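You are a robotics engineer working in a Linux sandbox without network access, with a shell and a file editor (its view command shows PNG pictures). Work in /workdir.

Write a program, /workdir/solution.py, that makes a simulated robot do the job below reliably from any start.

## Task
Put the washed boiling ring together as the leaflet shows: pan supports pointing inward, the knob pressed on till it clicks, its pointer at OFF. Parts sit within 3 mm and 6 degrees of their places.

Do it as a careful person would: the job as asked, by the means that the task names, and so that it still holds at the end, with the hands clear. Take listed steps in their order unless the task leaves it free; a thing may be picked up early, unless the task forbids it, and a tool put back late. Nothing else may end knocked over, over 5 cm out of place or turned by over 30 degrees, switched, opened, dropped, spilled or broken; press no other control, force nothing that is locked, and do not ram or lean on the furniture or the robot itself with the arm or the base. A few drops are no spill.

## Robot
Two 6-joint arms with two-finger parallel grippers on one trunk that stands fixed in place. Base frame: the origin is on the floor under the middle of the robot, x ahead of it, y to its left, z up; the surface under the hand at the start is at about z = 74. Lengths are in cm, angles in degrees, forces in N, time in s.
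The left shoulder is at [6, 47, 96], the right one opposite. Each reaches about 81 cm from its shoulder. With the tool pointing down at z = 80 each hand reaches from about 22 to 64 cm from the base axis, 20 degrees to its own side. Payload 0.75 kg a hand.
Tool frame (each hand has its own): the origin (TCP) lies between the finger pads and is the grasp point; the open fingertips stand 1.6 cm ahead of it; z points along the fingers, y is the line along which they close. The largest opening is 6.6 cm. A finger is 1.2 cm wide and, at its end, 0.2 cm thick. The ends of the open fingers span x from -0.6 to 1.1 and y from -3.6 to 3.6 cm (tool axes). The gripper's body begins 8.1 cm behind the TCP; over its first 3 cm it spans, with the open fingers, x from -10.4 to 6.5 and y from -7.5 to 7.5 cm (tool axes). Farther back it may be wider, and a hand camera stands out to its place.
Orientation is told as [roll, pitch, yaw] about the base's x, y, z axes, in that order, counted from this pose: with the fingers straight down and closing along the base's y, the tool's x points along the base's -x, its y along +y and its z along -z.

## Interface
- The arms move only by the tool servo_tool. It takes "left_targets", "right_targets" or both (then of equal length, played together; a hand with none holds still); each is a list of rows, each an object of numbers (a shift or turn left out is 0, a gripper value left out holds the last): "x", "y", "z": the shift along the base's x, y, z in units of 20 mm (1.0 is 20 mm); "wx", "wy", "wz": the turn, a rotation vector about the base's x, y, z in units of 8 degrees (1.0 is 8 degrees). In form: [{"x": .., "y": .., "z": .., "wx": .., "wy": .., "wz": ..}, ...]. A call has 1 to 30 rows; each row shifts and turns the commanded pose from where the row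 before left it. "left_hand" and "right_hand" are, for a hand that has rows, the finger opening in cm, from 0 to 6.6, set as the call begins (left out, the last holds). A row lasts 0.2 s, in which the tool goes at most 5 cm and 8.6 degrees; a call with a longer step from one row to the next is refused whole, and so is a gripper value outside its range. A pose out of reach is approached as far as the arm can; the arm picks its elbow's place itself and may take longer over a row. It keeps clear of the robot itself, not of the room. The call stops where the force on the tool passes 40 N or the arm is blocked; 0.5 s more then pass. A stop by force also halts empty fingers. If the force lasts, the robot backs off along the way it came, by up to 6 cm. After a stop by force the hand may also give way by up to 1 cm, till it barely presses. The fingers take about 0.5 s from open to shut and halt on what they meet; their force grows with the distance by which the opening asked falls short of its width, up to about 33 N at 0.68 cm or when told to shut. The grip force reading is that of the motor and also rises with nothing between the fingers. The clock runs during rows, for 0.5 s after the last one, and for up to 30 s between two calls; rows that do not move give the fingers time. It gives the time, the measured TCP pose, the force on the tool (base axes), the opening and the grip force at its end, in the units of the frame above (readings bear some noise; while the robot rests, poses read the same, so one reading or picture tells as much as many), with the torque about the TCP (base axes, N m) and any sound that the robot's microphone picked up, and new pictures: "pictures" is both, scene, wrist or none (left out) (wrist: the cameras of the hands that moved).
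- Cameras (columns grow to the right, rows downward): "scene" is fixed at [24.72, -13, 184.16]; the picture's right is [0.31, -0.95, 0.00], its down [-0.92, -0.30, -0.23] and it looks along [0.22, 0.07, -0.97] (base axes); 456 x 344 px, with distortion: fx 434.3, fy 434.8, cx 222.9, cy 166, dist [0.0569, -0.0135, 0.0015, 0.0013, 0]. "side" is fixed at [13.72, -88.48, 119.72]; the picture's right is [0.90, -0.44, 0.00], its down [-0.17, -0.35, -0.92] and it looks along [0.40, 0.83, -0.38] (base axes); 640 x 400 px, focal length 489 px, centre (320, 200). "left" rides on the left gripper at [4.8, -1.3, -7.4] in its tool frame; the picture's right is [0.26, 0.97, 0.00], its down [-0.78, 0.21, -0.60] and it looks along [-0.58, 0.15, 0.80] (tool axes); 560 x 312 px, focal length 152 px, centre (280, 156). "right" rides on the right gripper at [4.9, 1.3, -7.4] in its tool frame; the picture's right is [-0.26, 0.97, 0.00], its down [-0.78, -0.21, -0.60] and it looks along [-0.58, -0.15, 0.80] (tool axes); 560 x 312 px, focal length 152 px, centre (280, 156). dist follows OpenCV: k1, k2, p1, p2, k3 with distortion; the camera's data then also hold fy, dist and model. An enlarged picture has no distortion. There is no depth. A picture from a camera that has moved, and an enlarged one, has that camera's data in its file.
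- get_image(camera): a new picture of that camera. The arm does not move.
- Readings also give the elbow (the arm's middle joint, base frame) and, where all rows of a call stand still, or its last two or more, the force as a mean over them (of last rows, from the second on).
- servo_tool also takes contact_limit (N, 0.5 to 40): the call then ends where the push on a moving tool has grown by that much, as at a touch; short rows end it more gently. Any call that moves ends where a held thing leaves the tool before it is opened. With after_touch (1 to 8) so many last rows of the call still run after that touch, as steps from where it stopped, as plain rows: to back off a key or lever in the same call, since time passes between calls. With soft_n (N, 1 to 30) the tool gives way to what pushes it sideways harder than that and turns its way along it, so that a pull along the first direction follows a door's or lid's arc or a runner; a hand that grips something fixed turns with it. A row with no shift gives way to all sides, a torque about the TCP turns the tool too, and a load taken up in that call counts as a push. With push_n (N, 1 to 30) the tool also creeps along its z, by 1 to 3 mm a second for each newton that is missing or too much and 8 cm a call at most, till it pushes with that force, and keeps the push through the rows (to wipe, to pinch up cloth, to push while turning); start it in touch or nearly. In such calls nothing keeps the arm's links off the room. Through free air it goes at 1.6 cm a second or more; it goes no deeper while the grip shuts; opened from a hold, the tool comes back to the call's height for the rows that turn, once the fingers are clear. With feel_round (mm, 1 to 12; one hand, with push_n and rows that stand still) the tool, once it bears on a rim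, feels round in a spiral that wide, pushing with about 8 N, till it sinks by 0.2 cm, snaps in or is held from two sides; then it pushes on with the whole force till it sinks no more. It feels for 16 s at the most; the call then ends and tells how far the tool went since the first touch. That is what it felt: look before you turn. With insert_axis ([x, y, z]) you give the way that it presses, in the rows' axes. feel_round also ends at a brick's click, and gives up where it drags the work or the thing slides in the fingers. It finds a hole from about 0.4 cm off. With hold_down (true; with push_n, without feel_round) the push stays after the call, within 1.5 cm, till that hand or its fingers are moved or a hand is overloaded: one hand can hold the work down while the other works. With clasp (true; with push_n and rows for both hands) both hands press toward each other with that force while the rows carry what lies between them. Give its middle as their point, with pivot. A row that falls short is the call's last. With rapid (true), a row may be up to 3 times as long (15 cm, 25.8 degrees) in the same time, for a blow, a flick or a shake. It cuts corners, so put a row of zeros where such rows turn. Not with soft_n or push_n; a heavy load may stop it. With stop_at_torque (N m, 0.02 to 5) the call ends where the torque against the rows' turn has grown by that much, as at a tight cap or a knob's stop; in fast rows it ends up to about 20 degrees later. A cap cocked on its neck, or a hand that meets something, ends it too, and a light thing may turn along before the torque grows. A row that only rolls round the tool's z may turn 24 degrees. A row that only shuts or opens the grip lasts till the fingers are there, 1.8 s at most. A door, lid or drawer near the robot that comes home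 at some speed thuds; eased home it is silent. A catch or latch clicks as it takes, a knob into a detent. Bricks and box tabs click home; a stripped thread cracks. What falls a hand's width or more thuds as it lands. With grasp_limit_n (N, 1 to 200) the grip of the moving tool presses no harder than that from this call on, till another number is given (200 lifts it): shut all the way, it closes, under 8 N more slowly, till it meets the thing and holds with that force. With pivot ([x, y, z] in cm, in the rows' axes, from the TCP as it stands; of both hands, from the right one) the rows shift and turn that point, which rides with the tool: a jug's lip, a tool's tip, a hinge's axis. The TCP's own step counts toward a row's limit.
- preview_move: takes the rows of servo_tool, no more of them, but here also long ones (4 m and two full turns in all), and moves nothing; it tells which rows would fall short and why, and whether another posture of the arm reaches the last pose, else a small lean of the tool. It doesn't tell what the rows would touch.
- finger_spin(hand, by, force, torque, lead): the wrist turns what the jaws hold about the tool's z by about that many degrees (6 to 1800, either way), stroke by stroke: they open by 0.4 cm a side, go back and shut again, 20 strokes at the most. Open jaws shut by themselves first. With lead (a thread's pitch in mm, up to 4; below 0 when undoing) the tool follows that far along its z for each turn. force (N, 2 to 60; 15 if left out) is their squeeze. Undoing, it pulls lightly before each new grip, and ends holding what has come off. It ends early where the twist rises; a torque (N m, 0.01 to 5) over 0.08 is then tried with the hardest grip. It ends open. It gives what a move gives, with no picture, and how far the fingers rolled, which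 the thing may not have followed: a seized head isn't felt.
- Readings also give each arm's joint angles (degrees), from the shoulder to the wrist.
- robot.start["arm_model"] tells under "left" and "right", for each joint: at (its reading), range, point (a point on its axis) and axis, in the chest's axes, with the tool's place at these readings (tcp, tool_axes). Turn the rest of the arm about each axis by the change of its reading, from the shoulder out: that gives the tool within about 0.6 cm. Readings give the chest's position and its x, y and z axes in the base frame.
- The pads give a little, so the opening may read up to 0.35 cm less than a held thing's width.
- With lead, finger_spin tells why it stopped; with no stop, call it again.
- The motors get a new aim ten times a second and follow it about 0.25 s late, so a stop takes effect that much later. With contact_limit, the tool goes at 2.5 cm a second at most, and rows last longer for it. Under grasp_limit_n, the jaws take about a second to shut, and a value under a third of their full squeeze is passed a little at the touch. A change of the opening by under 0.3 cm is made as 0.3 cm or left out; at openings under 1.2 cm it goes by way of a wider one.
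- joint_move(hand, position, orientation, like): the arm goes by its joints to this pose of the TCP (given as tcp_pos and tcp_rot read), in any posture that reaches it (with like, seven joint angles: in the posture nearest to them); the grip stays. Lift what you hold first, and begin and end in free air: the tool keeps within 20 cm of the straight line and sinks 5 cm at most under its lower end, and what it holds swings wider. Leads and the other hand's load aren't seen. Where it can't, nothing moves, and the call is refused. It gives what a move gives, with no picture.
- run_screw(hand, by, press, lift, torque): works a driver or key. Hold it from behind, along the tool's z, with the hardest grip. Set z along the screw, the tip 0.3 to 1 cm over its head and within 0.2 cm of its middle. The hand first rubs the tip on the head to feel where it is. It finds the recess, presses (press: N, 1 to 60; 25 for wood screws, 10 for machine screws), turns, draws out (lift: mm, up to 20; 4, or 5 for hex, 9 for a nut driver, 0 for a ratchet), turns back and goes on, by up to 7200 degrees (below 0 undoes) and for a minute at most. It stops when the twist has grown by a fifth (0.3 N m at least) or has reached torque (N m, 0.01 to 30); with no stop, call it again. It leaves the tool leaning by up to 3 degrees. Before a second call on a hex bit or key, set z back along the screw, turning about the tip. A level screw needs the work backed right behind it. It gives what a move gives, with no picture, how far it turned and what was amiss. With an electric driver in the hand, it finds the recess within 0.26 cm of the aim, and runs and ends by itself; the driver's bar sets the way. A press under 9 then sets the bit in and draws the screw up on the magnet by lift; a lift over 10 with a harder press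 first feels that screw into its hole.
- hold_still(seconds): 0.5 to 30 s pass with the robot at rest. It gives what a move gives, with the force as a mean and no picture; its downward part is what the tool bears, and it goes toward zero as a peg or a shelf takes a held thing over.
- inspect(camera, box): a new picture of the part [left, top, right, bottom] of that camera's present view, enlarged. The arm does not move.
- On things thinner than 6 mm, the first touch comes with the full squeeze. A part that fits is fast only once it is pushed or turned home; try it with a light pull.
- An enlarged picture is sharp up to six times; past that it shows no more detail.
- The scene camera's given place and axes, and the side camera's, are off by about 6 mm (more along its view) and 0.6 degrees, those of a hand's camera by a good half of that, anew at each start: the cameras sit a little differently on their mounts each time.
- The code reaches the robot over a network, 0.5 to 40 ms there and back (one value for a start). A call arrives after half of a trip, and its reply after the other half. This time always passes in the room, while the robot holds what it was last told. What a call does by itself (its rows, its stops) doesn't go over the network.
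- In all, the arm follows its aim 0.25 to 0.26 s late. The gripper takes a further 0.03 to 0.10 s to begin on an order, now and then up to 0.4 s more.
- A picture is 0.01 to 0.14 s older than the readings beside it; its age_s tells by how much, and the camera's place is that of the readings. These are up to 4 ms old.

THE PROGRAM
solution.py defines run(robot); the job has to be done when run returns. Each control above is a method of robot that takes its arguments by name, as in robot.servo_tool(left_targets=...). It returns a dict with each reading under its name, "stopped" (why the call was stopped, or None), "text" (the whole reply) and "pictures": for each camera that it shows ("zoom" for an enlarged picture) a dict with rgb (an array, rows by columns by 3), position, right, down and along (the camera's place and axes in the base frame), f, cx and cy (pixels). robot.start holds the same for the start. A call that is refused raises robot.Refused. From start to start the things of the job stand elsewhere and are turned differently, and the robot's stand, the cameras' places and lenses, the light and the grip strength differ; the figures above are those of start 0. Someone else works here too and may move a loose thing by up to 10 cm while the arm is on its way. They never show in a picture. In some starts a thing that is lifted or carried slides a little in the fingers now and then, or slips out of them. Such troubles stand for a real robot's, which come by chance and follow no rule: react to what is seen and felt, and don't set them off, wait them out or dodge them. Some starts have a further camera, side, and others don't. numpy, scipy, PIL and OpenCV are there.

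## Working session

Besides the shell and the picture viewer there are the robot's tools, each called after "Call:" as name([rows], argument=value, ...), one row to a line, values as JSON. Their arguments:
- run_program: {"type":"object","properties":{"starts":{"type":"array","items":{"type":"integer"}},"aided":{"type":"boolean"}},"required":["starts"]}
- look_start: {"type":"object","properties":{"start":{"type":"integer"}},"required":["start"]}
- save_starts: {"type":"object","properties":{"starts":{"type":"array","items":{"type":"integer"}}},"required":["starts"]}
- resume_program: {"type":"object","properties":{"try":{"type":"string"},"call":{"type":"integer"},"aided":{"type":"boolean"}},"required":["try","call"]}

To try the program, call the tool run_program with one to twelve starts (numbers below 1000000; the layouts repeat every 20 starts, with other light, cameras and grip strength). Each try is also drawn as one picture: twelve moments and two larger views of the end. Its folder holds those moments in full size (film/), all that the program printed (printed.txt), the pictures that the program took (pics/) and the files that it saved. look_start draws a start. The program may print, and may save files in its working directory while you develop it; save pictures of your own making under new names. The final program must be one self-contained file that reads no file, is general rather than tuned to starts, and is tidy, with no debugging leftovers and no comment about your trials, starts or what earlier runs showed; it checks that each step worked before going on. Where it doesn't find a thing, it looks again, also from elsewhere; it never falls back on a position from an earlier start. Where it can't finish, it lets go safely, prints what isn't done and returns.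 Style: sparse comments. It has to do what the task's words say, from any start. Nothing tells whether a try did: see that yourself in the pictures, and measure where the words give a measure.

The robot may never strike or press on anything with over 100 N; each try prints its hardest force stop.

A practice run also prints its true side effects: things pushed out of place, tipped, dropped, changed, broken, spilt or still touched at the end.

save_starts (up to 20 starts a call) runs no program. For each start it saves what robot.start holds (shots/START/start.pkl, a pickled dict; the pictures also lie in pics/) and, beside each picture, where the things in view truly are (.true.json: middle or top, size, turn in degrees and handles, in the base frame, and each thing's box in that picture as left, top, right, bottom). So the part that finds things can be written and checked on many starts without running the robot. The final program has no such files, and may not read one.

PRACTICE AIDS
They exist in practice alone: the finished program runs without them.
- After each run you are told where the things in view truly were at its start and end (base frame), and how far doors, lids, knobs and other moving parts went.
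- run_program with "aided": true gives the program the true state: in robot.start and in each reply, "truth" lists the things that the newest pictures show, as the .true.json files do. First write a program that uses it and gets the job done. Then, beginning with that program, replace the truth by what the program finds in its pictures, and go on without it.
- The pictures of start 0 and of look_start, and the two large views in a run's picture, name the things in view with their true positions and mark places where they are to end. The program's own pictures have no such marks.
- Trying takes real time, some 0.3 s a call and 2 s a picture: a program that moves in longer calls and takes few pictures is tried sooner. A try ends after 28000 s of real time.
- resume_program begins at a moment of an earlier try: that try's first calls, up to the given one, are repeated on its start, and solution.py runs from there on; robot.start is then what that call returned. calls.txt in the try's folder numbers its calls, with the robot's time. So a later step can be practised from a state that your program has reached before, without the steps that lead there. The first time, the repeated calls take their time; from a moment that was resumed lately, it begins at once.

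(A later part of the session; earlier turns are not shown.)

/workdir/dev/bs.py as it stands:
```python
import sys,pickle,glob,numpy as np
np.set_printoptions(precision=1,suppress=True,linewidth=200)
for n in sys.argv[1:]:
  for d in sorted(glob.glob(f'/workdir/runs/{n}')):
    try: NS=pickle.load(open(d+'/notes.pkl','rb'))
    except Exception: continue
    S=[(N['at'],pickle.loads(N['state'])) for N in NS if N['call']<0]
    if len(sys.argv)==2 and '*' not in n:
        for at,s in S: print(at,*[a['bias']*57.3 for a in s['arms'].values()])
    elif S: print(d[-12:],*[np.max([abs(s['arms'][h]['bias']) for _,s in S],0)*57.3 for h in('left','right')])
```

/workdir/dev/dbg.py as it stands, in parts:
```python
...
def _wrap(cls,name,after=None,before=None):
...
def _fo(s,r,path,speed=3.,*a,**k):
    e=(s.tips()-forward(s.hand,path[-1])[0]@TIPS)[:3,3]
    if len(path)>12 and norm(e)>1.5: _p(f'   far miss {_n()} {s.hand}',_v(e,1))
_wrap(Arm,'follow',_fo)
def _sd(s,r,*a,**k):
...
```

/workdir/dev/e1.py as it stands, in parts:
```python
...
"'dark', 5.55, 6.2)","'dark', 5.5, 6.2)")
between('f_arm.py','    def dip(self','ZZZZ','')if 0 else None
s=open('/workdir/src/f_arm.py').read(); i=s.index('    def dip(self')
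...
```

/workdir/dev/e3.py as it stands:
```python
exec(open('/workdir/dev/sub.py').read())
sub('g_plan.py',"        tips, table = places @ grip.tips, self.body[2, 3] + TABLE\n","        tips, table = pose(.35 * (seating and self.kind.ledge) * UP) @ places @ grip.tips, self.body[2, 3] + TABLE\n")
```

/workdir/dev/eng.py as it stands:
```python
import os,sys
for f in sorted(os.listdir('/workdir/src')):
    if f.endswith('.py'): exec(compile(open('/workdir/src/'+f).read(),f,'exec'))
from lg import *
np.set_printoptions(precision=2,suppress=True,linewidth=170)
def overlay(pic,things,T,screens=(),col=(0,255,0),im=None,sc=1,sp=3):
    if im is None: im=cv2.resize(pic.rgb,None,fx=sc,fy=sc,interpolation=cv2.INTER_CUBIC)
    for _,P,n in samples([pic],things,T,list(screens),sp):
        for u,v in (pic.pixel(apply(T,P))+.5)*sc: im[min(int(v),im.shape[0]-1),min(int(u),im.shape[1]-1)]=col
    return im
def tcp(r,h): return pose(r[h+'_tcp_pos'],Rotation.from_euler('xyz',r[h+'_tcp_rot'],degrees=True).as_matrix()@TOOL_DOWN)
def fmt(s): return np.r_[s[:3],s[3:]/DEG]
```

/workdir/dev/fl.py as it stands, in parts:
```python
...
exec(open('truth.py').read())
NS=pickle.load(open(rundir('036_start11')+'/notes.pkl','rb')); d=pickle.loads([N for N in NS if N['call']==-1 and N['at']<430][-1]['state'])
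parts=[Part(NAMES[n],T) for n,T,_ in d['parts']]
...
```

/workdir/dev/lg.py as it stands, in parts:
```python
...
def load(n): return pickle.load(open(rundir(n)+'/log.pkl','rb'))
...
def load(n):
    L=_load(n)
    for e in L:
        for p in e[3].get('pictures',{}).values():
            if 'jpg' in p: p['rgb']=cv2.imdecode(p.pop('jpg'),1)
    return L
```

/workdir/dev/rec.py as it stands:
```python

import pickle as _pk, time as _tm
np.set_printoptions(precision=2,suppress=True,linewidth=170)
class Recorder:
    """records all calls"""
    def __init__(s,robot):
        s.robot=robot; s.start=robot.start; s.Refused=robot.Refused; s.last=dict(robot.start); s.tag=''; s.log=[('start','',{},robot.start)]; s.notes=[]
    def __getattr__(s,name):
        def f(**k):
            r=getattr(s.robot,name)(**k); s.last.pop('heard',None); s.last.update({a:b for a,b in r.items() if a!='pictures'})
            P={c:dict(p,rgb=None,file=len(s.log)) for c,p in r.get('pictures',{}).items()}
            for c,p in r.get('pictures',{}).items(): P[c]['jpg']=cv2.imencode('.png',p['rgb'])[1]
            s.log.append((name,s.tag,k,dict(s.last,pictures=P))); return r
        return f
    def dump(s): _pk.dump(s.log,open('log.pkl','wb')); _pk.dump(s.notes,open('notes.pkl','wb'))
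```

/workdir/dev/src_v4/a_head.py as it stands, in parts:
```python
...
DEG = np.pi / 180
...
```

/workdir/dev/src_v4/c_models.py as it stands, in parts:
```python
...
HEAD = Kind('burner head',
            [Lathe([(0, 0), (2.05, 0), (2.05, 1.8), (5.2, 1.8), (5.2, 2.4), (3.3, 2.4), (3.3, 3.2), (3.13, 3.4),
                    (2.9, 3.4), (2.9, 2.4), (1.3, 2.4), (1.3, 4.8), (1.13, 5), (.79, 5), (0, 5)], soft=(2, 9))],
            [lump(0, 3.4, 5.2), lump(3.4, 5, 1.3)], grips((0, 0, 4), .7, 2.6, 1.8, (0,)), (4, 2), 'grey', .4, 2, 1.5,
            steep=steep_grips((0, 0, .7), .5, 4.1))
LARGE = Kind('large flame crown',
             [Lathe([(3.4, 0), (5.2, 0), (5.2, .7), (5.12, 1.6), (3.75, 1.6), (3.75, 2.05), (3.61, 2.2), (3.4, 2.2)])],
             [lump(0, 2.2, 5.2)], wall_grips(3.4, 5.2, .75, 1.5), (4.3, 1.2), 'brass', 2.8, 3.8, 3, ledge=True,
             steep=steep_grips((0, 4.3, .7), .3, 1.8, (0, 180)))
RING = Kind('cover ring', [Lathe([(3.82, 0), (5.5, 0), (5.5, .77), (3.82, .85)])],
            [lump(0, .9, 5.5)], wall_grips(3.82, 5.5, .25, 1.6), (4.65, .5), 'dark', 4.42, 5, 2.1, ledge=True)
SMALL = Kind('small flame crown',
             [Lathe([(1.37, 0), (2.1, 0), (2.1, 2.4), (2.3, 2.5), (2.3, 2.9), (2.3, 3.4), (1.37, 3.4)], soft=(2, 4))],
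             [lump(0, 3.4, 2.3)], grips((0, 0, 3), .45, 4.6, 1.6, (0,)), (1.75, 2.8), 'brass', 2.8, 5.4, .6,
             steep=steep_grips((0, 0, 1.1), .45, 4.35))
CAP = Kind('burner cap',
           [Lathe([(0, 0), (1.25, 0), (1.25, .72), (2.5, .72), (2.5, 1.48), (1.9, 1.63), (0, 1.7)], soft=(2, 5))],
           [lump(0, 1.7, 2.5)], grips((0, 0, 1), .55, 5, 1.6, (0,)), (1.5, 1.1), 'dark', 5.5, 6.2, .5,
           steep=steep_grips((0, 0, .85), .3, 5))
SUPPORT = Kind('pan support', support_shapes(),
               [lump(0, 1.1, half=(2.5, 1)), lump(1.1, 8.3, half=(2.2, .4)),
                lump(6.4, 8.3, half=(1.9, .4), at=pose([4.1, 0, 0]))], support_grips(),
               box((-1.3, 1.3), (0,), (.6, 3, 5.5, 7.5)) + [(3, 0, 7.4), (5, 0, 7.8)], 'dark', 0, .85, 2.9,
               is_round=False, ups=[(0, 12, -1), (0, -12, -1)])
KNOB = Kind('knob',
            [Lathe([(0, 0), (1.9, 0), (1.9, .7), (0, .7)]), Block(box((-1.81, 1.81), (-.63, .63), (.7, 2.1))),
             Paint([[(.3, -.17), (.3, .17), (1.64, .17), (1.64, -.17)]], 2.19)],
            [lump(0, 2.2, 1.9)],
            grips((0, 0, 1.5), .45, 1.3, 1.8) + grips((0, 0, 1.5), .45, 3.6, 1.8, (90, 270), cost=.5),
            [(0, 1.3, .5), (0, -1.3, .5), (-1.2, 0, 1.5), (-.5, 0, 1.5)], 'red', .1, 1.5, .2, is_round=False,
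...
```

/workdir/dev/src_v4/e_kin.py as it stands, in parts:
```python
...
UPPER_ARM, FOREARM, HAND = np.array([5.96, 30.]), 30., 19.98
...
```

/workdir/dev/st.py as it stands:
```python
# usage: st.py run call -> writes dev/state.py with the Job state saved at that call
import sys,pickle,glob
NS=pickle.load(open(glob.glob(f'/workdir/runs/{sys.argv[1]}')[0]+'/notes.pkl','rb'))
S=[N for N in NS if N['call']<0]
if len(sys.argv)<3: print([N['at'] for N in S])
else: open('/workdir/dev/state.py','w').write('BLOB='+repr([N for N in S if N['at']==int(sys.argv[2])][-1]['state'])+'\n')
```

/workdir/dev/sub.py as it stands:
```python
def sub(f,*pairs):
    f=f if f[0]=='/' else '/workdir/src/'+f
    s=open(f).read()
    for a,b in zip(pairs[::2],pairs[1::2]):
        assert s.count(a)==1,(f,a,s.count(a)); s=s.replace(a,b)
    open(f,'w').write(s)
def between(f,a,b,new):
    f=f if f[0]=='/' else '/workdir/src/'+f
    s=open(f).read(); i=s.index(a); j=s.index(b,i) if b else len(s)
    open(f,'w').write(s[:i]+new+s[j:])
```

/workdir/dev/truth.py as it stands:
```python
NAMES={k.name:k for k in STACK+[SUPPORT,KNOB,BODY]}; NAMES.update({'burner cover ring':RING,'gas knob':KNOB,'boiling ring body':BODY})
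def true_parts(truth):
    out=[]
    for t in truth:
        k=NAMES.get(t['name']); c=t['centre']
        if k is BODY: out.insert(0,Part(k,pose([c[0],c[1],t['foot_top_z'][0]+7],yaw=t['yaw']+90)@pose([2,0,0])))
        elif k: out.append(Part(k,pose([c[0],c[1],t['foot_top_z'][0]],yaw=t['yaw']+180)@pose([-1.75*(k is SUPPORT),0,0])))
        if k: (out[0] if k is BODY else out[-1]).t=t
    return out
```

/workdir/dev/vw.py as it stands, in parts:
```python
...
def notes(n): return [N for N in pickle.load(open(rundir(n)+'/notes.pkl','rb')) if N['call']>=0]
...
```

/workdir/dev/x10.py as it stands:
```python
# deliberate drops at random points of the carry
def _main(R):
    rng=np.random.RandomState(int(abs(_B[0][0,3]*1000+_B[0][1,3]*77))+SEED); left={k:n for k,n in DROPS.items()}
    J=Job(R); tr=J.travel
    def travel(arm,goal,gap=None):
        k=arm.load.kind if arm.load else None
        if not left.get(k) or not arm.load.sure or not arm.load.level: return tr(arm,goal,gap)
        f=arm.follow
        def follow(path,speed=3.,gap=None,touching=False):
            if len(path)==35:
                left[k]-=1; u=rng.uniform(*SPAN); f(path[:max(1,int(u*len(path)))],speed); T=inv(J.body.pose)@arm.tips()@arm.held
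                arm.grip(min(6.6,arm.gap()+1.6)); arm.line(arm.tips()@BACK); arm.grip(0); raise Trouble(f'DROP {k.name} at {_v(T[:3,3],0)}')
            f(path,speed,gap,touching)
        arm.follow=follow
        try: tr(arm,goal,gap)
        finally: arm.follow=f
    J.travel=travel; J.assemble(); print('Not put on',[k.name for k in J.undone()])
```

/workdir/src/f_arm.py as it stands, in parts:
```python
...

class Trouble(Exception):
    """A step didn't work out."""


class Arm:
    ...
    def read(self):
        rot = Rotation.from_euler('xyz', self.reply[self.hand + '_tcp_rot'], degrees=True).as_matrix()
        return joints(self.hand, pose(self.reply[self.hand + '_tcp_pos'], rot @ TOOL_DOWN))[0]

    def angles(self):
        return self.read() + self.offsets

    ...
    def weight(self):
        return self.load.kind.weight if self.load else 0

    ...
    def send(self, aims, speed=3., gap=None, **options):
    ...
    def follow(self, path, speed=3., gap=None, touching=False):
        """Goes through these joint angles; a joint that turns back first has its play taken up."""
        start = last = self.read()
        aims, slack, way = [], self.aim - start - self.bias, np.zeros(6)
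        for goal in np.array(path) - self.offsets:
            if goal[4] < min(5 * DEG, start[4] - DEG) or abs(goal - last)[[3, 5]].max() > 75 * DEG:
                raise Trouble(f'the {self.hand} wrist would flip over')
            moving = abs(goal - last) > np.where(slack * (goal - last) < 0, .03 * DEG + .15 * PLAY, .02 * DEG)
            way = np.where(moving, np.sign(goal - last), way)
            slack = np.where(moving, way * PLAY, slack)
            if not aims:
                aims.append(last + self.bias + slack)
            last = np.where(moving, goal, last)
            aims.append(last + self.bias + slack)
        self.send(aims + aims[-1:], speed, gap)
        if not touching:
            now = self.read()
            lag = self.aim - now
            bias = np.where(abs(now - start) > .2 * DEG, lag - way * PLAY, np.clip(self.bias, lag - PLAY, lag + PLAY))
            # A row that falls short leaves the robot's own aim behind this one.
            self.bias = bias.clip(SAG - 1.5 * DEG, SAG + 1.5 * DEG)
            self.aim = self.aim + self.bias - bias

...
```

```bash
cd /workdir; ls runs/042_start9 runs/034_start110; grep -h 'far miss' runs/042*/dbg.txt | cut -c1-60 | head -20;  grep 'Looking\|EXAMINE\|TAKE\|FAILED\|LAY\|lifted\|SAID' runs/042_start9/dbg.txt | cut -c1-150; grep 'anyhow\|EXAMINE' runs/042_start1[89]/dbg.txt | cut -c1-200
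```

```text
runs/034_start110:
calls.txt
film
film.png
pics
printed.txt
solution.py

runs/042_start9:
calls.txt
dbg.txt
film
film.png
log.pkl
notes.pkl
pics
printed.txt
solution.py
   far miss #33 right [-0.0 0.0 -1.7]
   far miss #192 right [-0.2 -0.6 -2.1]
   far miss #230 right [-0.2 -0.1 -1.6]
   far miss #245 left [0.9 0.9 -1.4]
   far miss #457 right [-0.6 0.8 -1.4]
   far miss #493 left [-0.0 0.4 -2.1]
   far miss #683 right [-0.8 0.0 -1.6]
   far miss #13 left [-0.4 -0.0 -1.6]
   far miss #288 left [-0.3 -0.0 -1.6]
   far miss #16 left [-0.3 -0.2 -1.5]
   far miss #33 right [-0.1 -0.2 -2.2]
   far miss #198 right [-0.6 0.2 -1.8]
   far miss #237 left [0.3 0.7 -1.9]
   far miss #440 left [-0.1 0.5 -2.0]
   far miss #494 right [-0.7 0.9 -1.4]
   far miss #521 right [-0.8 0.9 -1.6]
   far miss #583 left [1.0 1.0 -2.0]
   far miss #641 right [-0.5 0.7 -1.4]
   far miss #742 left [-0.3 0.1 -1.5]
   far miss #795 right [-0.9 0.4 -1.6]
TAKE drip dish left lean 0 w 0.3 cost 0.1 at [33.86 44.51 73.89] tilt 0.0 yaw -0.0 #48 t=92
   lifted #63 burden 7.51 of 15.10
TAKE burner head left lean -14 w 2.6 cost 0.1 at [53.64 33.63 74.06] tilt 0.6 yaw -0.0 #93 t=152
   lifted #107 burden 10.67 of 15.10
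TAKE large flame crown left lean -21 w 1.8 cost 2.1 at [35.34 -9.75 74.19] tilt 0.7 yaw 0.0 #144 t=212
   lifted #162 burden 14.57 of 15.10
TAKE cover ring right lean -14 w 1.7 cost 5.3 RELAY at [56.36 -9.91 74.18] tilt 0.8 yaw 0.0 #196 t=284
   lifted #214 burden 13.76 of 15.10
 LAY [43.62 -9.53 73.92] tilt 0.0 yaw 48.6 #217
TAKE cover ring left lean -28 w 1.7 cost 2.6 at [43.59 -9.34 73.92] tilt 0.0 yaw 48.6 #235 t=350
   lifted #255 burden 14.59 of 15.10
TAKE small flame crown left lean -14 w 4.6 cost 0.3 at [53.93 45.49 73.86] tilt 0.1 yaw -0.0 #293 t=422
   lifted #309 burden 9.85 of 15.10
TAKE burner cap left lean -21 w 5.0 cost 0.4 at [67.99 48.65 73.91] tilt 0.0 yaw 0.0 #352 t=495
   lifted #367 burden 12.78 of 15.10
TAKE pan support right lean -7 w 0.8 cost 3.9 RELAY at [33.31 -23.62 73.90] tilt 0.3 yaw 96.4 #405 t=588
   lifted #420 burden 8.32 of 15.10
 LAY [39.12 -7.22 73.88] tilt 0.0 yaw 126.8 #423
TAKE pan support left lean -28 w 0.8 cost 1.6 at [39.20 -7.19 73.88] tilt 0.0 yaw 126.8 #439 t=640
   lifted #454 burden 14.06 of 15.10
TAKE pan support right lean -7 w 0.8 cost 4.5 RELAY at [49.89 -23.17 73.89] tilt 0.4 yaw 75.7 #493 t=732
Looking again: the right arm stopped: stopped in row 10 (right hand): the held thing left the tool; the commanded pose is now the measured one.
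  EXAMINE #533 pan support True 267 m0.85 [50.3 -21.5 77.9] 0; 235 m0.71 [50.3 -21.5 77.9] 0  TRUE c[1.61 -32.93 -2.90] err[0.30 -0.08 -0.04] tilt 0 y
  EXAMINE #547 knob True 280 m0.80 [44.6 -10.1 75.0] 1; 279 m0.80 [44.6 -10.1 75.0] 1  TRUE c[-4.78 -21.95 -5.90] err[0.13 -0.14 -0.02] tilt 0 yaw 102
TAKE pan support right lean -7 w 0.8 cost 4.5 RELAY at [49.86 -23.21 73.82] tilt 0.5 yaw 76.0 #547 t=852
   lifted #563 burden 11.90 of 15.10
 LAY [39.12 -7.22 73.90] tilt 0.0 yaw 126.8 #566
TAKE pan support left lean -35 w 0.8 cost 2.1 at [39.01 -7.06 73.90] tilt 0.0 yaw 126.8 #582 t=947
   lifted #598 burden 13.77 of 15.10
TAKE pan support right lean -28 w 0.8 cost 0.5 at [43.88 -23.00 73.94] tilt 0.8 yaw 100.4 #639 t=1021
   lifted #657 burden 10.30 of 15.10
TAKE pan support right lean 33 w 4.4 cost 4.2 RELAY at [65.02 -21.58 73.88] tilt 0.3 yaw 82.6 #696 t=1091
   lifted #717 burden 14.23 of 15.10
 LAY [35.08 4.29 80.87] tilt 0.0 yaw 99.4 #720
TAKE pan support left lean 0 w 0.8 cost 0.6 at [35.20 4.54 80.87] tilt 0.0 yaw 99.4 #740 t=1172
   lifted #755 burden 12.16 of 15.10
TAKE knob right lean -28 w 1.3 cost 1.4 at [44.59 -10.10 73.81] tilt 1.2 yaw 99.4 #794 t=1247
   lifted #810 burden 10.79 of 15.10
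   SAID #854 ['heard: snap'] F [-3 -5 24]
runs/042_start18/dbg.txt:  anyhow #229 cover ring 1.40 [36 -7 75] 1; 1.39 [36 -7 75] 3; 1.37 [36 -7 77] 2; 1.36 [36 -7 76] 2
runs/042_start18/dbg.txt:  EXAMINE #242 cover ring True 439 m0.88 [36.7 -6.9 74.6] 0; 438 m0.87 [36.7 -6.9 74.6] 0  TRUE c[-10.90 -22.40 -6.60] err[0.04 -0.04 0.24] tilt 0
runs/042_start19/dbg.txt:  anyhow #44 pan support 1.12 [73 50 80] 125; 1.11 [73 50 80] 116; 1.09 [73 34 79] 129; 1.09 [73 39 80] 43
runs/042_start19/dbg.txt:  EXAMINE #56 pan support True 287 m0.88 [42.9 -41.6 77.9] 0; 285 m0.86 [42.9 -41.6 77.9] 0  TRUE c[-5.15 -33.13 -2.90] err[-0.19 -0.05 -0.14] tilt 0 yaw 87
```

```bash
cd /workdir; python - <<'E'
exec(open('/workdir/dev/sub.py').read())
sub('/workdir/dev/dbg.py','''_wrap(Arm,'follow',_fo)''','''def _fo2(s,r,path,speed=3.,*a,**k):
    _fo(s,r,path,speed)
    if len(path)>6: _R.notes.append(dict(call=-2,move=(s.hand,_q0[0],np.array(path[-1]),s.angles(),s.weight(),speed)))
_q0=[0]
_wrap(Arm,'follow',_fo2,lambda s,*a,**k:_q0.__setitem__(0,s.angles()))''')
for f in ('st.py','bs.py'):
    s=open('/workdir/dev/'+f).read().replace("N['call']<0","N['call']==-1"); open('/workdir/dev/'+f,'w').write(s)
E
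dev/mk.sh rec.py truth.py dbg.py; python -c "import solution"; df -h /workdir | tail -1; du -sh runs
```

```text
/dev/vda        252G  6.1G   76G   8% /
4.4G	runs
```

Call:
run_program(starts=[20,21,22,23,24,25,26,27], aided=true)

```text
start 20: the program ran to its end; ended at 976 s after 663 calls; force stops 0; side effects: none; picture: runs/043_start20/film.png
truly, at the start (base frame, cm): boiling ring body middle [44.8, -9.1, 78.5], turned -89.0 degrees; pan support middle [28.4, -41.1, 78.1], turned -100.0 degrees; pan support middle [38.0, -41.7, 78.1], turned -81.0 degrees; pan support middle [47.1, -38.2, 78.1], turned -98.0 degrees; pan support middle [67.6, -39.5, 78.1], turned -84.0 degrees; drip dish middle [37.2, 25.7, 74.9], turned -109.0 degrees; burner head middle [57.1, 15.7, 76.5], turned -91.0 degrees; large flame crown middle [33.5, -29.4, 75.1], turned -89.0 degrees; burner cover ring middle [58.0, -31.0, 74.4], turned -86.0 degrees; small flame crown middle [59.5, 26.3, 75.7], turned -118.0 degrees; burner cap middle [68.3, 26.9, 74.8], turned -84.0 degrees; gas knob middle [47.7, -28.0, 75.1], turned -88.0 degrees
truly, at the end (base frame, cm): boiling ring body middle [44.8, -9.1, 78.5], turned -89.0 degrees; pan support middle [39.8, -16.3, 85.1], turned -133.0 degrees; pan support middle [54.0, -16.0, 85.1], turned -44.0 degrees; pan support middle [53.7, -1.8, 85.1], turned 46.0 degrees; pan support middle [39.6, -2.3, 85.1], turned 136.0 degrees; drip dish middle [46.8, -9.1, 81.9], turned 98.0 degrees; burner head middle [46.8, -9.1, 83.9], turned -77.0 degrees; large flame crown middle [46.9, -9.1, 84.9], turned -77.0 degrees; burner cover ring middle [47.0, -9.1, 85.8], turned -79.0 degrees; small flame crown middle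 [46.9, -9.2, 85.5], turned 154.0 degrees; burner cap middle [46.9, -9.2, 87.4], turned -151.0 degrees; gas knob middle [31.1, -9.5, 82.1], turned -87.0 degrees
Looking again: the left arm stopped: stopped in row 10 (left hand): the held thing left the tool; the commande
The boiling ring is put together.
 cpu 141

start 21: the program ran to its end; ended at 1035 s after 725 calls; force stops 0; side effects: none; picture: runs/043_start21/film.png
truly, at the start (base frame, cm): boiling ring body middle [47.4, 10.6, 78.5], turned -89.0 degrees; pan support middle [33.5, -20.6, 78.1], turned -104.0 degrees; pan support middle [39.9, -20.7, 78.1], turned -80.0 degrees; pan support middle [47.6, -19.4, 78.1], turned -102.0 degrees; pan support middle [65.4, -12.6, 78.1], turned -70.0 degrees; drip dish middle [34.3, 38.8, 74.9], turned 122.0 degrees; burner head middle [54.2, 33.8, 76.5], turned -93.0 degrees; large flame crown middle [35.7, -9.8, 75.1], turned -90.0 degrees; burner cover ring middle [56.5, -10.0, 74.4], turned -90.0 degrees; small flame crown middle [58.1, 45.4, 75.7], turned 67.0 degrees; burner cap middle [68.9, 32.9, 74.8], turned -126.0 degrees; gas knob middle [45.0, -8.8, 75.1], turned -70.0 degrees
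truly, at the end (base frame, cm): boiling ring body middle [47.4, 10.6, 78.5], turned -89.0 degrees; pan support middle [56.6, 3.8, 85.1], turned -44.0 degrees; pan support middle [42.5, 3.4, 85.1], turned -134.0 degrees; pan support middle [56.2, 17.8, 85.1], turned 46.0 degrees; pan support middle [42.2, 17.5, 85.1], turned 136.0 degrees; drip dish middle [49.4, 10.6, 81.9], turned 147.0 degrees; burner head middle [49.4, 10.7, 83.9], turned -111.0 degrees; large flame crown middle [49.4, 10.8, 84.9], turned -77.0 degrees; burner cover ring middle [49.5, 10.7, 85.8], turned -130.0 degrees; small flame crown middle [49.5, 10.7, 85.5], turned 26.0 degrees; burner cap middle [49.5, 10.8, 87.4], turned -146.0 degrees; gas knob middle [33.7, 10.4, 82.1], turned -90.0 degrees
The boiling ring is put together.
 cpu 123

start 22: the program ran to its end; ended at 1032 s after 672 calls; force stops 0; side effects: none; picture: runs/043_start22/film.png
truly, at the start (base frame, cm): boiling ring body middle [50.1, 1.7, 78.5], turned -93.0 degrees; pan support middle [28.1, -31.9, 78.1], turned -96.0 degrees; pan support middle [37.6, -31.3, 78.1], turned -86.0 degrees; pan support middle [46.4, -31.7, 78.1], turned -114.0 degrees; pan support middle [63.9, -30.9, 78.1], turned -116.0 degrees; drip dish middle [33.9, 26.8, 74.9], turned -170.0 degrees; burner head middle [63.6, 24.1, 76.5], turned -177.0 degrees; large flame crown middle [35.5, -20.1, 75.1], turned -89.0 degrees; burner cover ring middle [56.5, -20.0, 74.4], turned -90.0 degrees; small flame crown middle [53.9, 35.1, 75.7], turned -153.0 degrees; burner cap middle [67.8, 35.6, 74.8], turned 140.0 degrees; gas knob middle [44.5, -17.1, 75.1], turned -90.0 degrees
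truly, at the end (base frame, cm): boiling ring body middle [50.1, 1.7, 78.5], turned -93.0 degrees; pan support middle [45.5, 8.9, 85.1], turned 133.0 degrees; pan support middle [59.5, 8.2, 85.1], turned 42.0 degrees; pan support middle [44.7, -5.2, 85.1], turned -139.0 degrees; pan support middle [58.8, -5.8, 85.1], turned -50.0 degrees; drip dish middle [52.0, 1.6, 81.9], turned -79.0 degrees; burner head middle [52.1, 1.6, 83.9], turned 179.0 degrees; large flame crown middle [52.1, 1.6, 84.9], turned -7.0 degrees; burner cover ring middle [52.2, 1.5, 85.8], turned -18.0 degrees; small flame crown middle [52.1, 1.7, 85.5], turned -124.0 degrees; burner cap middle [52.1, 1.8, 87.4], turned 85.0 degrees; gas knob middle [36.4, 2.4, 82.1], turned -93.0 degrees
The boiling ring is put together.
 cpu 179

start 23: the program ran to its end; ended at 1195 s after 779 calls; force stops 0; side effects: none; picture: runs/043_start23/film.png
truly, at the start (base frame, cm): boiling ring body middle [50.4, 2.3, 78.5], turned -88.0 degrees; pan support middle [33.1, -31.4, 78.1], turned -100.0 degrees; pan support middle [38.8, -31.6, 78.1], turned -93.0 degrees; pan support middle [51.2, -31.7, 78.1], turned -84.0 degrees; pan support middle [68.7, -28.2, 78.1], turned -56.0 degrees; drip dish middle [35.4, 37.7, 74.9], turned 18.0 degrees; burner head middle [54.2, 24.5, 76.5], turned -87.0 degrees; large flame crown middle [35.9, -18.3, 75.1], turned 1.0 degrees; burner cover ring middle [57.8, -18.6, 74.4], turned -86.0 degrees; small flame crown middle [54.6, 35.7, 75.7], turned 149.0 degrees; burner cap middle [65.6, 30.4, 74.8], turned -110.0 degrees; gas knob middle [46.9, -15.3, 75.1], turned -76.0 degrees
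truly, at the end (base frame, cm): boiling ring body middle [50.4, 2.3, 78.5], turned -88.0 degrees; pan support middle [45.1, 9.3, 85.1], turned 138.0 degrees; pan support middle [45.6, -4.8, 85.1], turned -133.0 degrees; pan support middle [59.3, 9.6, 85.1], turned 47.0 degrees; pan support middle [59.7, -4.4, 85.1], turned -44.0 degrees; drip dish middle [52.4, 2.3, 81.9], turned 56.0 degrees; burner head middle [52.4, 2.3, 83.9], turned -62.0 degrees; large flame crown middle [52.4, 2.3, 84.9], turned -99.0 degrees; burner cover ring middle [52.4, 2.3, 85.8], turned -87.0 degrees; small flame crown middle [52.4, 2.3, 85.5], turned 175.0 degrees; burner cap middle [52.4, 2.3, 87.4], turned -91.0 degrees; gas knob middle [36.7, 1.9, 82.1], turned -88.0 degrees
Looking again: the left arm stopped: stopped in row 12 (left hand): the held thing left the tool; the commande
Looking again: the cover ring is not in the hand as it was.
Looking again: the right arm stopped: stopped in row 1 (right hand): the held thing left the tool; the command
Looking again: the burner cap is not where it was.
The boiling ring is put together.
 cpu 215

start 24: the program ran to its end; ended at 1093 s after 724 calls; force stops 0; side effects: none; picture: runs/043_start24/film.png
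truly, at the start (base frame, cm): boiling ring body middle [47.2, 2.6, 78.5], turned -92.0 degrees; pan support middle [30.8, -32.4, 78.1], turned -102.0 degrees; pan support middle [39.8, -31.7, 78.1], turned -72.0 degrees; pan support middle [46.4, -30.4, 78.1], turned -105.0 degrees; pan support middle [54.1, -32.6, 78.1], turned -89.0 degrees; drip dish middle [37.6, 27.4, 74.9], turned 99.0 degrees; burner head middle [58.9, 23.4, 76.5], turned 2.0 degrees; large flame crown middle [34.6, -20.2, 75.1], turned -85.0 degrees; burner cover ring middle [58.4, -20.0, 74.4], turned -76.0 degrees; small flame crown middle [69.1, 36.1, 75.7], turned 133.0 degrees; burner cap middle [54.5, 34.2, 74.8], turned -48.0 degrees; gas knob middle [44.2, -16.5, 75.1], turned -107.0 degrees
truly, at the end (base frame, cm): boiling ring body middle [47.2, 2.6, 78.5], turned -93.0 degrees; pan support middle [41.9, -4.3, 85.1], turned -137.0 degrees; pan support middle [42.5, 9.9, 85.1], turned 133.0 degrees; pan support middle [55.9, -4.8, 85.1], turned -48.0 degrees; pan support middle [56.5, 9.2, 85.1], turned 43.0 degrees; drip dish middle [49.3, 2.6, 81.9], turned 154.0 degrees; burner head middle [49.3, 2.5, 83.9], turned -11.0 degrees; large flame crown middle [49.3, 2.5, 84.9], turned -7.0 degrees; burner cover ring middle [49.3, 2.6, 85.8], turned -39.0 degrees; small flame crown middle [49.3, 2.5, 85.5], turned 97.0 degrees; burner cap middle [49.3, 2.6, 87.4], turned -31.0 degrees; gas knob middle [33.5, 3.2, 82.1], turned -91.0 degrees
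The boiling ring is put together.
 cpu 185

start 25: the program ran to its end; ended at 1008 s after 687 calls; force stops 0; side effects: none; picture: runs/043_start25/film.png
truly, at the start (base frame, cm): boiling ring body middle [49.9, 1.0, 78.5], turned -91.0 degrees; pan support middle [29.2, -31.8, 78.1], turned -77.0 degrees; pan support middle [43.7, -30.0, 78.1], turned -91.0 degrees; pan support middle [49.1, -31.7, 78.1], turned -90.0 degrees; pan support middle [66.5, -25.2, 78.1], turned -117.0 degrees; drip dish middle [36.9, 29.8, 74.9], turned 3.0 degrees; burner head middle [54.7, 22.1, 76.5], turned -92.0 degrees; large flame crown middle [34.0, -19.8, 75.1], turned -86.0 degrees; burner cover ring middle [55.4, -20.0, 74.4], turned -93.0 degrees; small flame crown middle [64.8, 20.7, 75.7], turned 100.0 degrees; burner cap middle [57.3, 39.4, 74.8], turned 85.0 degrees; gas knob middle [44.2, -19.7, 75.1], turned -81.0 degrees
truly, at the end (base frame, cm): boiling ring body middle [49.9, 1.0, 78.5], turned -91.0 degrees; pan support middle [59.0, 8.0, 85.1], turned 44.0 degrees; pan support middle [45.0, 8.1, 85.1], turned 136.0 degrees; pan support middle [44.9, -5.9, 85.1], turned -136.0 degrees; pan support middle [58.9, -6.1, 85.1], turned -46.0 degrees; drip dish middle [52.0, 1.0, 81.9], turned 113.0 degrees; burner head middle [51.9, 1.0, 83.9], turned -63.0 degrees; large flame crown middle [51.9, 0.9, 84.9], turned -16.0 degrees; burner cover ring middle [51.8, 0.9, 85.8], turned -134.0 degrees; small flame crown middle [51.9, 1.1, 85.5], turned 96.0 degrees; burner cap middle [51.9, 1.0, 87.4], turned 104.0 degrees; gas knob middle [36.2, 1.2, 82.1], turned -92.0 degrees
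The boiling ring is put together.
 cpu 138

start 26: the program ran to its end; ended at 962 s after 657 calls; force stops 0; side effects: none; picture: runs/043_start26/film.png
truly, at the start (base frame, cm): boiling ring body middle [48.3, 2.1, 78.5], turned -87.0 degrees; pan support middle [28.3, -32.2, 78.1], turned -84.0 degrees; pan support middle [43.0, -30.6, 78.1], turned -76.0 degrees; pan support middle [51.6, -33.0, 78.1], turned -90.0 degrees; pan support middle [66.8, -23.4, 78.1], turned -104.0 degrees; drip dish middle [37.1, 27.3, 74.9], turned -95.0 degrees; burner head middle [58.0, 23.9, 76.5], turned -93.0 degrees; large flame crown middle [33.9, -20.9, 75.1], turned -89.0 degrees; burner cover ring middle [55.3, -19.1, 74.4], turned -87.0 degrees; small flame crown middle [62.3, 38.6, 75.7], turned -124.0 degrees; burner cap middle [67.9, 29.3, 74.8], turned 11.0 degrees; gas knob middle [44.3, -17.4, 75.1], turned -112.0 degrees
truly, at the end (base frame, cm): boiling ring body middle [48.3, 2.1, 78.5], turned -87.0 degrees; pan support middle [43.0, 9.0, 85.1], turned 138.0 degrees; pan support middle [57.0, 9.5, 85.1], turned 48.0 degrees; pan support middle [43.6, -5.2, 85.1], turned -132.0 degrees; pan support middle [57.7, -4.4, 85.1], turned -44.0 degrees; drip dish middle [50.3, 2.1, 81.9], turned -11.0 degrees; burner head middle [50.4, 2.2, 83.9], turned -109.0 degrees; large flame crown middle [50.4, 2.0, 84.9], turned 4.0 degrees; burner cover ring middle [50.4, 2.1, 85.8], turned -12.0 degrees; small flame crown middle [50.5, 2.1, 85.5], turned 157.0 degrees; burner cap middle [50.5, 2.1, 87.4], turned -16.0 degrees; gas knob middle [34.6, 1.4, 82.1], turned -88.0 degrees
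The boiling ring is put together.
 cpu 140

start 27: the program ran to its end; ended at 1102 s after 776 calls; force stops 0; side effects: none; picture: runs/043_start27/film.png
truly, at the start (base frame, cm): boiling ring body middle [46.5, 11.5, 78.5], turned -90.0 degrees; pan support middle [28.1, -13.5, 78.1], turned -84.0 degrees; pan support middle [36.2, -22.4, 78.1], turned -51.0 degrees; pan support middle [48.2, -22.4, 78.1], turned -108.0 degrees; pan support middle [62.1, -21.0, 78.1], turned -92.0 degrees; drip dish middle [36.1, 48.4, 74.9], turned -138.0 degrees; burner head middle [59.1, 32.9, 76.5], turned -171.0 degrees; large flame crown middle [35.7, -9.8, 75.1], turned -90.0 degrees; burner cover ring middle [56.9, -9.4, 74.4], turned -94.0 degrees; small flame crown middle [54.1, 45.4, 75.7], turned -106.0 degrees; burner cap middle [67.6, 47.4, 74.8], turned 110.0 degrees; gas knob middle [44.5, -5.9, 75.1], turned 177.0 degrees
truly, at the end (base frame, cm): boiling ring body middle [46.5, 11.5, 78.5], turned -90.0 degrees; pan support middle [55.5, 4.4, 85.1], turned -45.0 degrees; pan support middle [41.5, 4.4, 85.1], turned -135.0 degrees; pan support middle [55.5, 18.5, 85.1], turned 45.0 degrees; pan support middle [41.5, 18.5, 85.1], turned 135.0 degrees; drip dish middle [48.5, 11.5, 81.9], turned 112.0 degrees; burner head middle [48.6, 11.5, 83.9], turned 170.0 degrees; large flame crown middle [48.6, 11.4, 84.9], turned -50.0 degrees; burner cover ring middle [48.7, 11.3, 85.8], turned -31.0 degrees; small flame crown middle [48.6, 11.5, 85.5], turned -147.0 degrees; burner cap middle [48.7, 11.5, 87.4], turned 69.0 degrees; gas knob middle [32.8, 11.5, 82.1], turned -90.0 degrees
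The boiling ring is put together.
 cpu 124
```

```bash
cd /workdir; grep -B4 'Looking' runs/043_start23/dbg.txt | grep -v body | cut -c1-200; grep EXAMINE runs/043*/dbg.txt | cut -c10-200; cd dev; cat > sg.py <<'E'
from eng import *
import glob
M=[N['move'] for d in glob.glob('/workdir/runs/'+sys.argv[1]) for N in pickle.load(open(d+'/notes.pkl','rb')) if 'move' in N]
def tq(h,q,w):
    p=np.cumsum(q[[1,2,4]])+[np.arctan2(*UPPER_ARM),0,0]; s=np.sin(p)
    return s
X=np.array([tq(h,g,w)-tq(h,a,w) for h,a,g,e,w,sp in M]); Y=np.array([(e-g)/DEG for h,a,g,e,w,sp in M]); big=np.array([abs(g-a).max()>15*DEG for h,a,g,e,w,sp in M]); W=np.array([m[4] for m in M])
S=np.array([np.sign(g-a) for h,a,g,e,w,sp in M])
for nm,k in (('empty',big&(W==0)),('load',big&(W>0))):
  print(nm,k.sum())
  for j in range(6):
    A=np.c_[X[k],S[k,j],np.ones(k.sum())]; c=np.linalg.lstsq(A,Y[k,j],rcond=None)[0]; print(j,c,'sd',Y[k,j].std().round(2),'->',(Y[k,j]-A@c).std().round(2))
E
python sg.py '043*'
```

```text
   part #55 m=0.81 n=489 q=0.61/0.61 d[-0.0 0.0 0.0 0.2 -0.3 0.0] [-16.02 35.78 -6.98] tilt 0.4 yaw -1.3  TRUE c[-15.76 35.90 -6.10] err[-0.26 -0.12 0.02] tilt 0
   lifted #59 burden 7.51 of 15.10
   load #62 m=0.79 n=471 q=0.60/0.61 d[-0.5 0.1 -0.0 0.9 0.2 -0.9] gap 0.09 [-15.66 35.37 -3.96] tilt 0.7 yaw 159.0  TRUE c[-15.37 35.49 -3.10] err[-0.28 -0.11 0.04] tilt 1
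 SEAT [0.00 0.00 0.00] tilt 0.0 yaw 20.0 #62
Looking again: the left arm stopped: stopped in row 12 (left hand): the held thing left the tool; the commanded pose is now the measured one.
--
   part #252 m=0.96 n=317 q=0.72/0.72 d[-0.2 0.1 0.0 -0.3 -0.2 0.0] [4.60 -21.23 -6.90] tilt 0.5 yaw -1.5  TRUE c[4.67 -21.15 -6.60] err[-0.07 -0.08 0.13] tilt 0
   part #257 m=0.91 n=370 q=0.67/0.68 d[0.0 0.0 -0.0 -0.1 0.1 0.0] [4.61 -21.20 -6.91] tilt 0.5 yaw -1.5  TRUE c[4.67 -21.15 -6.60] err[-0.05 -0.05 0.12] tilt 0
   lifted #262 burden 12.27 of 15.10
   see_load FAILED #265 m=0.29 n=383 q=0.07/0.17 WIDE d[0.3 0.1 -1.3 3.2 -12.0 0.1] 
Looking again: the cover ring is not in the hand as it was.
Looking again: the right arm stopped: stopped in row 1 (right hand): the held thing left the tool; the commanded pose is now the measured one.
--
   CHECK small flame crown OK #391 m=0.62 n=286 q=0.49/0.49 d[0.0 -0.1 -0.0 -0.2 1.4 0.0] [-0.02 -0.06 2.76] tilt 1.4 yaw -50.0  TRUE c[-0.00 -0.07 4.50] err[0.01 -0.02 -0.04] tilt 0
TAKE burner cap left lean -28 w 5.0 cost 0.7 at [65.47 30.05 74.33] tilt 0.1 yaw 0.0 #391 t=593
   part #397 m=0.94 n=171 q=0.81/0.81 d[-0.0 -0.2 0.0 -0.4 -0.5 -0.0] [13.98 27.54 -6.97] tilt 0.6 yaw -1.2  TRUE c[14.17 27.55 -6.20] err[-0.20 -0.00 0.08] tilt 0
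   see_part FAILED #402 m=0.12 n=135 q=0.01/0.08 WIDE d[2.1 -4.4 0.5 1.3 -2.4 -0.0]  TRUE c[8.65 21.24 -6.20] err[5.32 6.31 0.08] tilt 0
Looking again: the burner cap is not where it was.
start20/dbg.txt:  EXAMINE #59 pan support True 312 m0.88 [47.3 -37.7 78.2] 1; 312 m0.88 [47.3 -37.7 78.2] 1  TRUE c[-0.21 -29.14 -2.90] err[-0.20 -0.03 0.10] tilt 0 yaw 81
start20/dbg.txt:  EXAMINE #351 burner cap True 250 m0.87 [67.7 27.9 74.8] 1; 250 m0.88 [67.7 27.9 74.8] 1  TRUE c[21.73 36.09 -6.20] err[0.28 -0.26 0.02] tilt 0
start22/dbg.txt:  EXAMINE #53 pan support True 305 m0.91 [45.8 -31.9 77.9] 0; 304 m0.91 [45.8 -31.9 77.9] 1  TRUE c[-3.95 -33.55 -2.90] err[0.03 0.00 -0.18] tilt 0 yaw 69
start23/dbg.txt:  EXAMINE #89 drip dish True 705 m0.82 [40.0 29.0 74.9] 0; 704 m0.83 [40.0 29.0 74.9] 0  TRUE c[-11.15 27.44 -6.10] err[-0.07 -0.21 -0.21] tilt 0
start23/dbg.txt:  EXAMINE #293 cover ring True 381 m0.89 [57.9 -17.7 74.8] 1; 381 m0.89 [57.9 -17.7 74.8] 1  TRUE c[5.21 -19.96 -6.60] err[0.16 0.10 0.09] tilt 0
start23/dbg.txt:  EXAMINE #428 burner cap True 279 m0.94 [60.0 23.5 75.1] 1; 278 m0.93 [60.0 23.5 75.1] 1  TRUE c[8.65 21.24 -6.20] err[-0.12 -0.04 -0.03] tilt 0
empty 258
0 [-0.03 -0.88  0.22 -0.15 -0.01] sd 0.51 -> 0.48
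1 [ 1.33 -1.67  0.06  0.05 -0.05] sd 1.38 -> 0.43
2 [-0.21  1.26  0.4   0.01 -0.03] sd 0.67 -> 0.64
3 [ 0.15  0.94 -0.46 -0.31  0.02] sd 0.67 -> 0.58
4 [ 0.24 -1.92  0.02 -0.02  0.02] sd 0.65 -> 0.57
5 [-0.16 -2.14  0.3  -0.17 -0.06] sd 0.68 -> 0.64
load 98
0 [ 0.08  0.26 -0.18  0.05  0.02] sd 0.21 -> 0.19
1 [ 0.94  0.57  0.1   0.08 -0.41] sd 0.53 -> 0.45
2 [-0.15  2.03  0.27 -0.03  0.06] sd 0.75 -> 0.7
3 [-0.5   0.1   0.38 -0.34 -0.14] sd 0.75 -> 0.65
4 [-0.06 -0.4   0.18 -0.    0.08] sd 0.64 -> 0.64
5 [ 1.39 -1.07 -0.33 -0.2   0.21] sd 0.66 -> 0.61
```

```bash
cd /workdir; python - <<'E'
exec(open('/workdir/dev/sub.py').read())
sub('f_arm.py','''            aims.append(last + self.bias + slack)
        self.send(''','''            aims.append(last + self.bias + slack + droop(last) - droop(start))
        self.send(''','''class Trouble(Exception):''','''def droop(q):
    """What the aim has to add because the shoulder gives the more, the farther the arm reaches out."""
    return -1.25 * DEG * np.sin(q[1] + np.arctan2(*UPPER_ARM)) * np.eye(6)[1]


class Trouble(Exception):''')
E
cat > dev/cfg.py <<'E'
SEED=5; SPAN=(.35,.95); DROPS={HEAD:1,LARGE:1,RING:1,SMALL:1,CAP:2,SUPPORT:2,KNOB:1}
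E
rm -rf runs/00* runs/01*/pics; dev/mk.sh rec.py truth.py dbg.py cfg.py x10.py; python -c "import solution"
```

```text
(no output)
```

Call:
run_program(starts=[28,30,32], aided=true)

```text
start 28: the program ran to its end; ended at 1192 s after 691 calls; force stops 0; side effects: none; picture: runs/044_start28/film.png
truly, at the start (base frame, cm): boiling ring body middle [44.3, 1.1, 78.5], turned -86.0 degrees; pan support middle [34.5, -32.7, 78.1], turned -83.0 degrees; pan support middle [40.1, -32.4, 78.1], turned -80.0 degrees; pan support middle [51.9, -31.9, 78.1], turned -90.0 degrees; pan support middle [62.5, -31.7, 78.1], turned -75.0 degrees; drip dish middle [40.1, 29.7, 74.9], turned 0.0 degrees; burner head middle [56.9, 26.0, 76.5], turned -113.0 degrees; large flame crown middle [33.6, -20.0, 75.1], turned -88.0 degrees; burner cover ring middle [56.5, -20.0, 74.4], turned -90.0 degrees; small flame crown middle [72.5, 30.0, 75.7], turned -94.0 degrees; burner cap middle [63.0, 39.4, 74.8], turned -29.0 degrees; gas knob middle [45.5, -22.3, 75.1], turned -52.0 degrees
truly, at the end (base frame, cm): boiling ring body middle [44.3, 1.1, 78.5], turned -86.0 degrees; pan support middle [34.5, -32.7, 78.1], turned -83.0 degrees; pan support middle [40.1, -32.4, 78.1], turned -80.0 degrees; pan support middle [51.9, -31.9, 78.1], turned -90.0 degrees; pan support middle [62.5, -31.7, 78.1], turned -75.0 degrees; drip dish middle [46.4, 1.1, 81.9], turned 48.0 degrees; burner head middle [46.3, 1.2, 83.9], turned -40.0 degrees; large flame crown middle [46.1, 1.2, 84.9], turned 140.0 degrees; burner cover ring middle [46.1, 1.2, 85.8], turned -75.0 degrees; small flame crown middle [46.3, 1.2, 85.5], turned -133.0 degrees; burner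 cap middle [59.0, 17.8, 74.8], turned -163.0 degrees; gas knob middle [44.5, -26.0, 75.1], turned -34.0 degrees
Looking again: the left arm stopped: stopped in row 19 (left hand): the held thing left the tool; the commande
Looking again: DROP large flame crown at [-1 -15 4].
Looking again: DROP cover ring at [0 -6 8].
Looking again: DROP small flame crown at [11 18 2].
Looking again: the small flame crown is not where it was.
Looking again: DROP burner cap at [8 17 3].
Looking again: no grip brings the burner cap to its seat.
Looking again: no grip brings the burner cap to its seat.
Looking again: no grip brings the burner cap to its seat.
Looking again: no grip brings the burner cap to its seat.
Looking again: no grip brings the burner cap to its seat.
Looking again: no grip brings the burner cap to its seat.
Looking again: no grip brings the burner cap to its seat.
Looking again: no grip brings the burner cap to its seat.
Looking again: no grip brings the burner cap to its seat.
Not put on ['burner cap', 'pan support', 'pan support', 'pan support', 'pan support', 'knob']
 cpu 404

start 30: the program ran to its end; ended at 1432 s after 785 calls; force stops 0; side effects: none; picture: runs/044_start30/film.png
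truly, at the start (base frame, cm): boiling ring body middle [47.1, 6.4, 78.5], turned -88.0 degrees; pan support middle [34.3, -25.9, 78.1], turned -99.0 degrees; pan support middle [41.1, -26.6, 78.1], turned -72.0 degrees; pan support middle [49.0, -26.4, 78.1], turned -74.0 degrees; pan support middle [57.5, -26.0, 78.1], turned -119.0 degrees; drip dish middle [38.1, 33.9, 74.9], turned -4.0 degrees; burner head middle [55.6, 27.1, 76.5], turned -91.0 degrees; large flame crown middle [35.7, -14.8, 75.1], turned -90.0 degrees; burner cover ring middle [59.1, -14.8, 74.4], turned -92.0 degrees; small flame crown middle [54.8, 39.3, 75.7], turned 125.0 degrees; burner cap middle [63.8, 39.0, 74.8], turned 4.0 degrees; gas knob middle [47.1, -18.0, 75.1], turned -100.0 degrees
truly, at the end (base frame, cm): boiling ring body middle [47.1, 6.4, 78.5], turned -88.0 degrees; pan support middle [34.3, -25.9, 78.1], turned -99.0 degrees; pan support middle [41.1, -26.6, 78.1], turned -72.0 degrees; pan support middle [49.0, -26.4, 78.1], turned -74.0 degrees; pan support middle [57.5, -26.0, 78.1], turned -119.0 degrees; drip dish middle [49.2, 6.4, 81.9], turned 46.0 degrees; burner head middle [49.2, 6.5, 83.9], turned 128.0 degrees; large flame crown middle [49.2, 6.5, 84.9], turned 88.0 degrees; burner cover ring middle [49.2, 6.5, 85.8], turned -145.0 degrees; small flame crown middle [49.2, 6.5, 85.5], turned -5.0 degrees; burner cap middle [47.1, 22.8, 74.8], turned 2.0 degrees; gas knob middle [46.5, -20.7, 75.1], turned -111.0 degrees
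Looking again: DROP burner head at [3 14 4].
Looking again: DROP large flame crown at [-6 -12 6].
Looking again: DROP cover ring at [-1 -9 8].
Looking again: DROP small flame crown at [-4 16 2].
Looking again: DROP burner cap at [-2 15 2].
Looking again: no grip brings the burner cap to its seat.
Looking again: no grip brings the burner cap to its seat.
Looking again: no grip brings the burner cap to its seat.
Looking again: no grip brings the burner cap to its seat.
Looking again: no grip brings the burner cap to its seat.
Looking again: no grip brings the burner cap to its seat.
Looking again: no grip brings the burner cap to its seat.
Looking again: no grip brings the burner cap to its seat.
Looking again: no grip brings the burner cap to its seat.
Not put on ['burner cap', 'pan support', 'pan support', 'pan support', 'pan support', 'knob']
 cpu 461

start 32: the program ran to its end; ended at 2334 s after 1250 calls; force stops 0; side effects: none; picture: runs/044_start32/film.png
truly, at the start (base frame, cm): boiling ring body middle [46.5, 21.5, 78.5], turned -90.0 degrees; pan support middle [30.5, -12.0, 78.1], turned -91.0 degrees; pan support middle [34.7, -12.5, 78.1], turned -92.0 degrees; pan support middle [45.8, -12.1, 78.1], turned -100.0 degrees; pan support middle [70.2, -6.9, 78.1], turned -84.0 degrees; drip dish middle [38.4, 54.9, 74.9], turned -89.0 degrees; burner head middle [55.3, 43.3, 76.5], turned -102.0 degrees; large flame crown middle [32.4, 1.0, 75.1], turned -93.0 degrees; burner cover ring middle [60.9, -2.6, 74.4], turned -87.0 degrees; small flame crown middle [40.5, 40.6, 75.7], turned 45.0 degrees; burner cap middle [67.9, 52.9, 74.8], turned -110.0 degrees; gas knob middle [48.5, 2.0, 75.1], turned -116.0 degrees
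truly, at the end (base frame, cm): boiling ring body middle [46.5, 21.5, 78.5], turned -90.0 degrees; pan support middle [55.6, 28.5, 85.1], turned 46.0 degrees; pan support middle [41.4, 14.5, 85.1], turned -135.0 degrees; pan support middle [55.5, 14.4, 85.1], turned -45.0 degrees; pan support middle [41.5, 28.5, 85.1], turned 135.0 degrees; drip dish middle [48.5, 21.4, 81.9], turned -97.0 degrees; burner head middle [48.5, 21.5, 83.9], turned -150.0 degrees; large flame crown middle [48.5, 21.4, 84.9], turned -64.0 degrees; burner cover ring middle [48.5, 21.4, 85.8], turned -41.0 degrees; small flame crown middle [48.5, 21.5, 85.5], turned -84.0 degrees; burner cap middle [48.5, 21.5, 87.4], turned -161.0 degrees; gas knob middle [32.8, 21.5, 82.1], turned -91.0 degrees
Looking again: DROP burner head at [2 24 -5].
Looking again: DROP large flame crown at [-4 -21 -2].
Looking again: the large flame crown is not where it was.
Looking again: the large flame crown is not where it was.
Looking again: DROP cover ring at [7 -21 -1].
Looking again: DROP small flame crown at [1 8 7].
Looking again: DROP burner cap at [5 14 3].
Looking again: DROP pan support at [-7 -24 -4].
Looking again: DROP pan support at [-13 -20 -4].
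Looking again: DROP knob at [-12 -18 0].
Not put on []
 cpu 681
```

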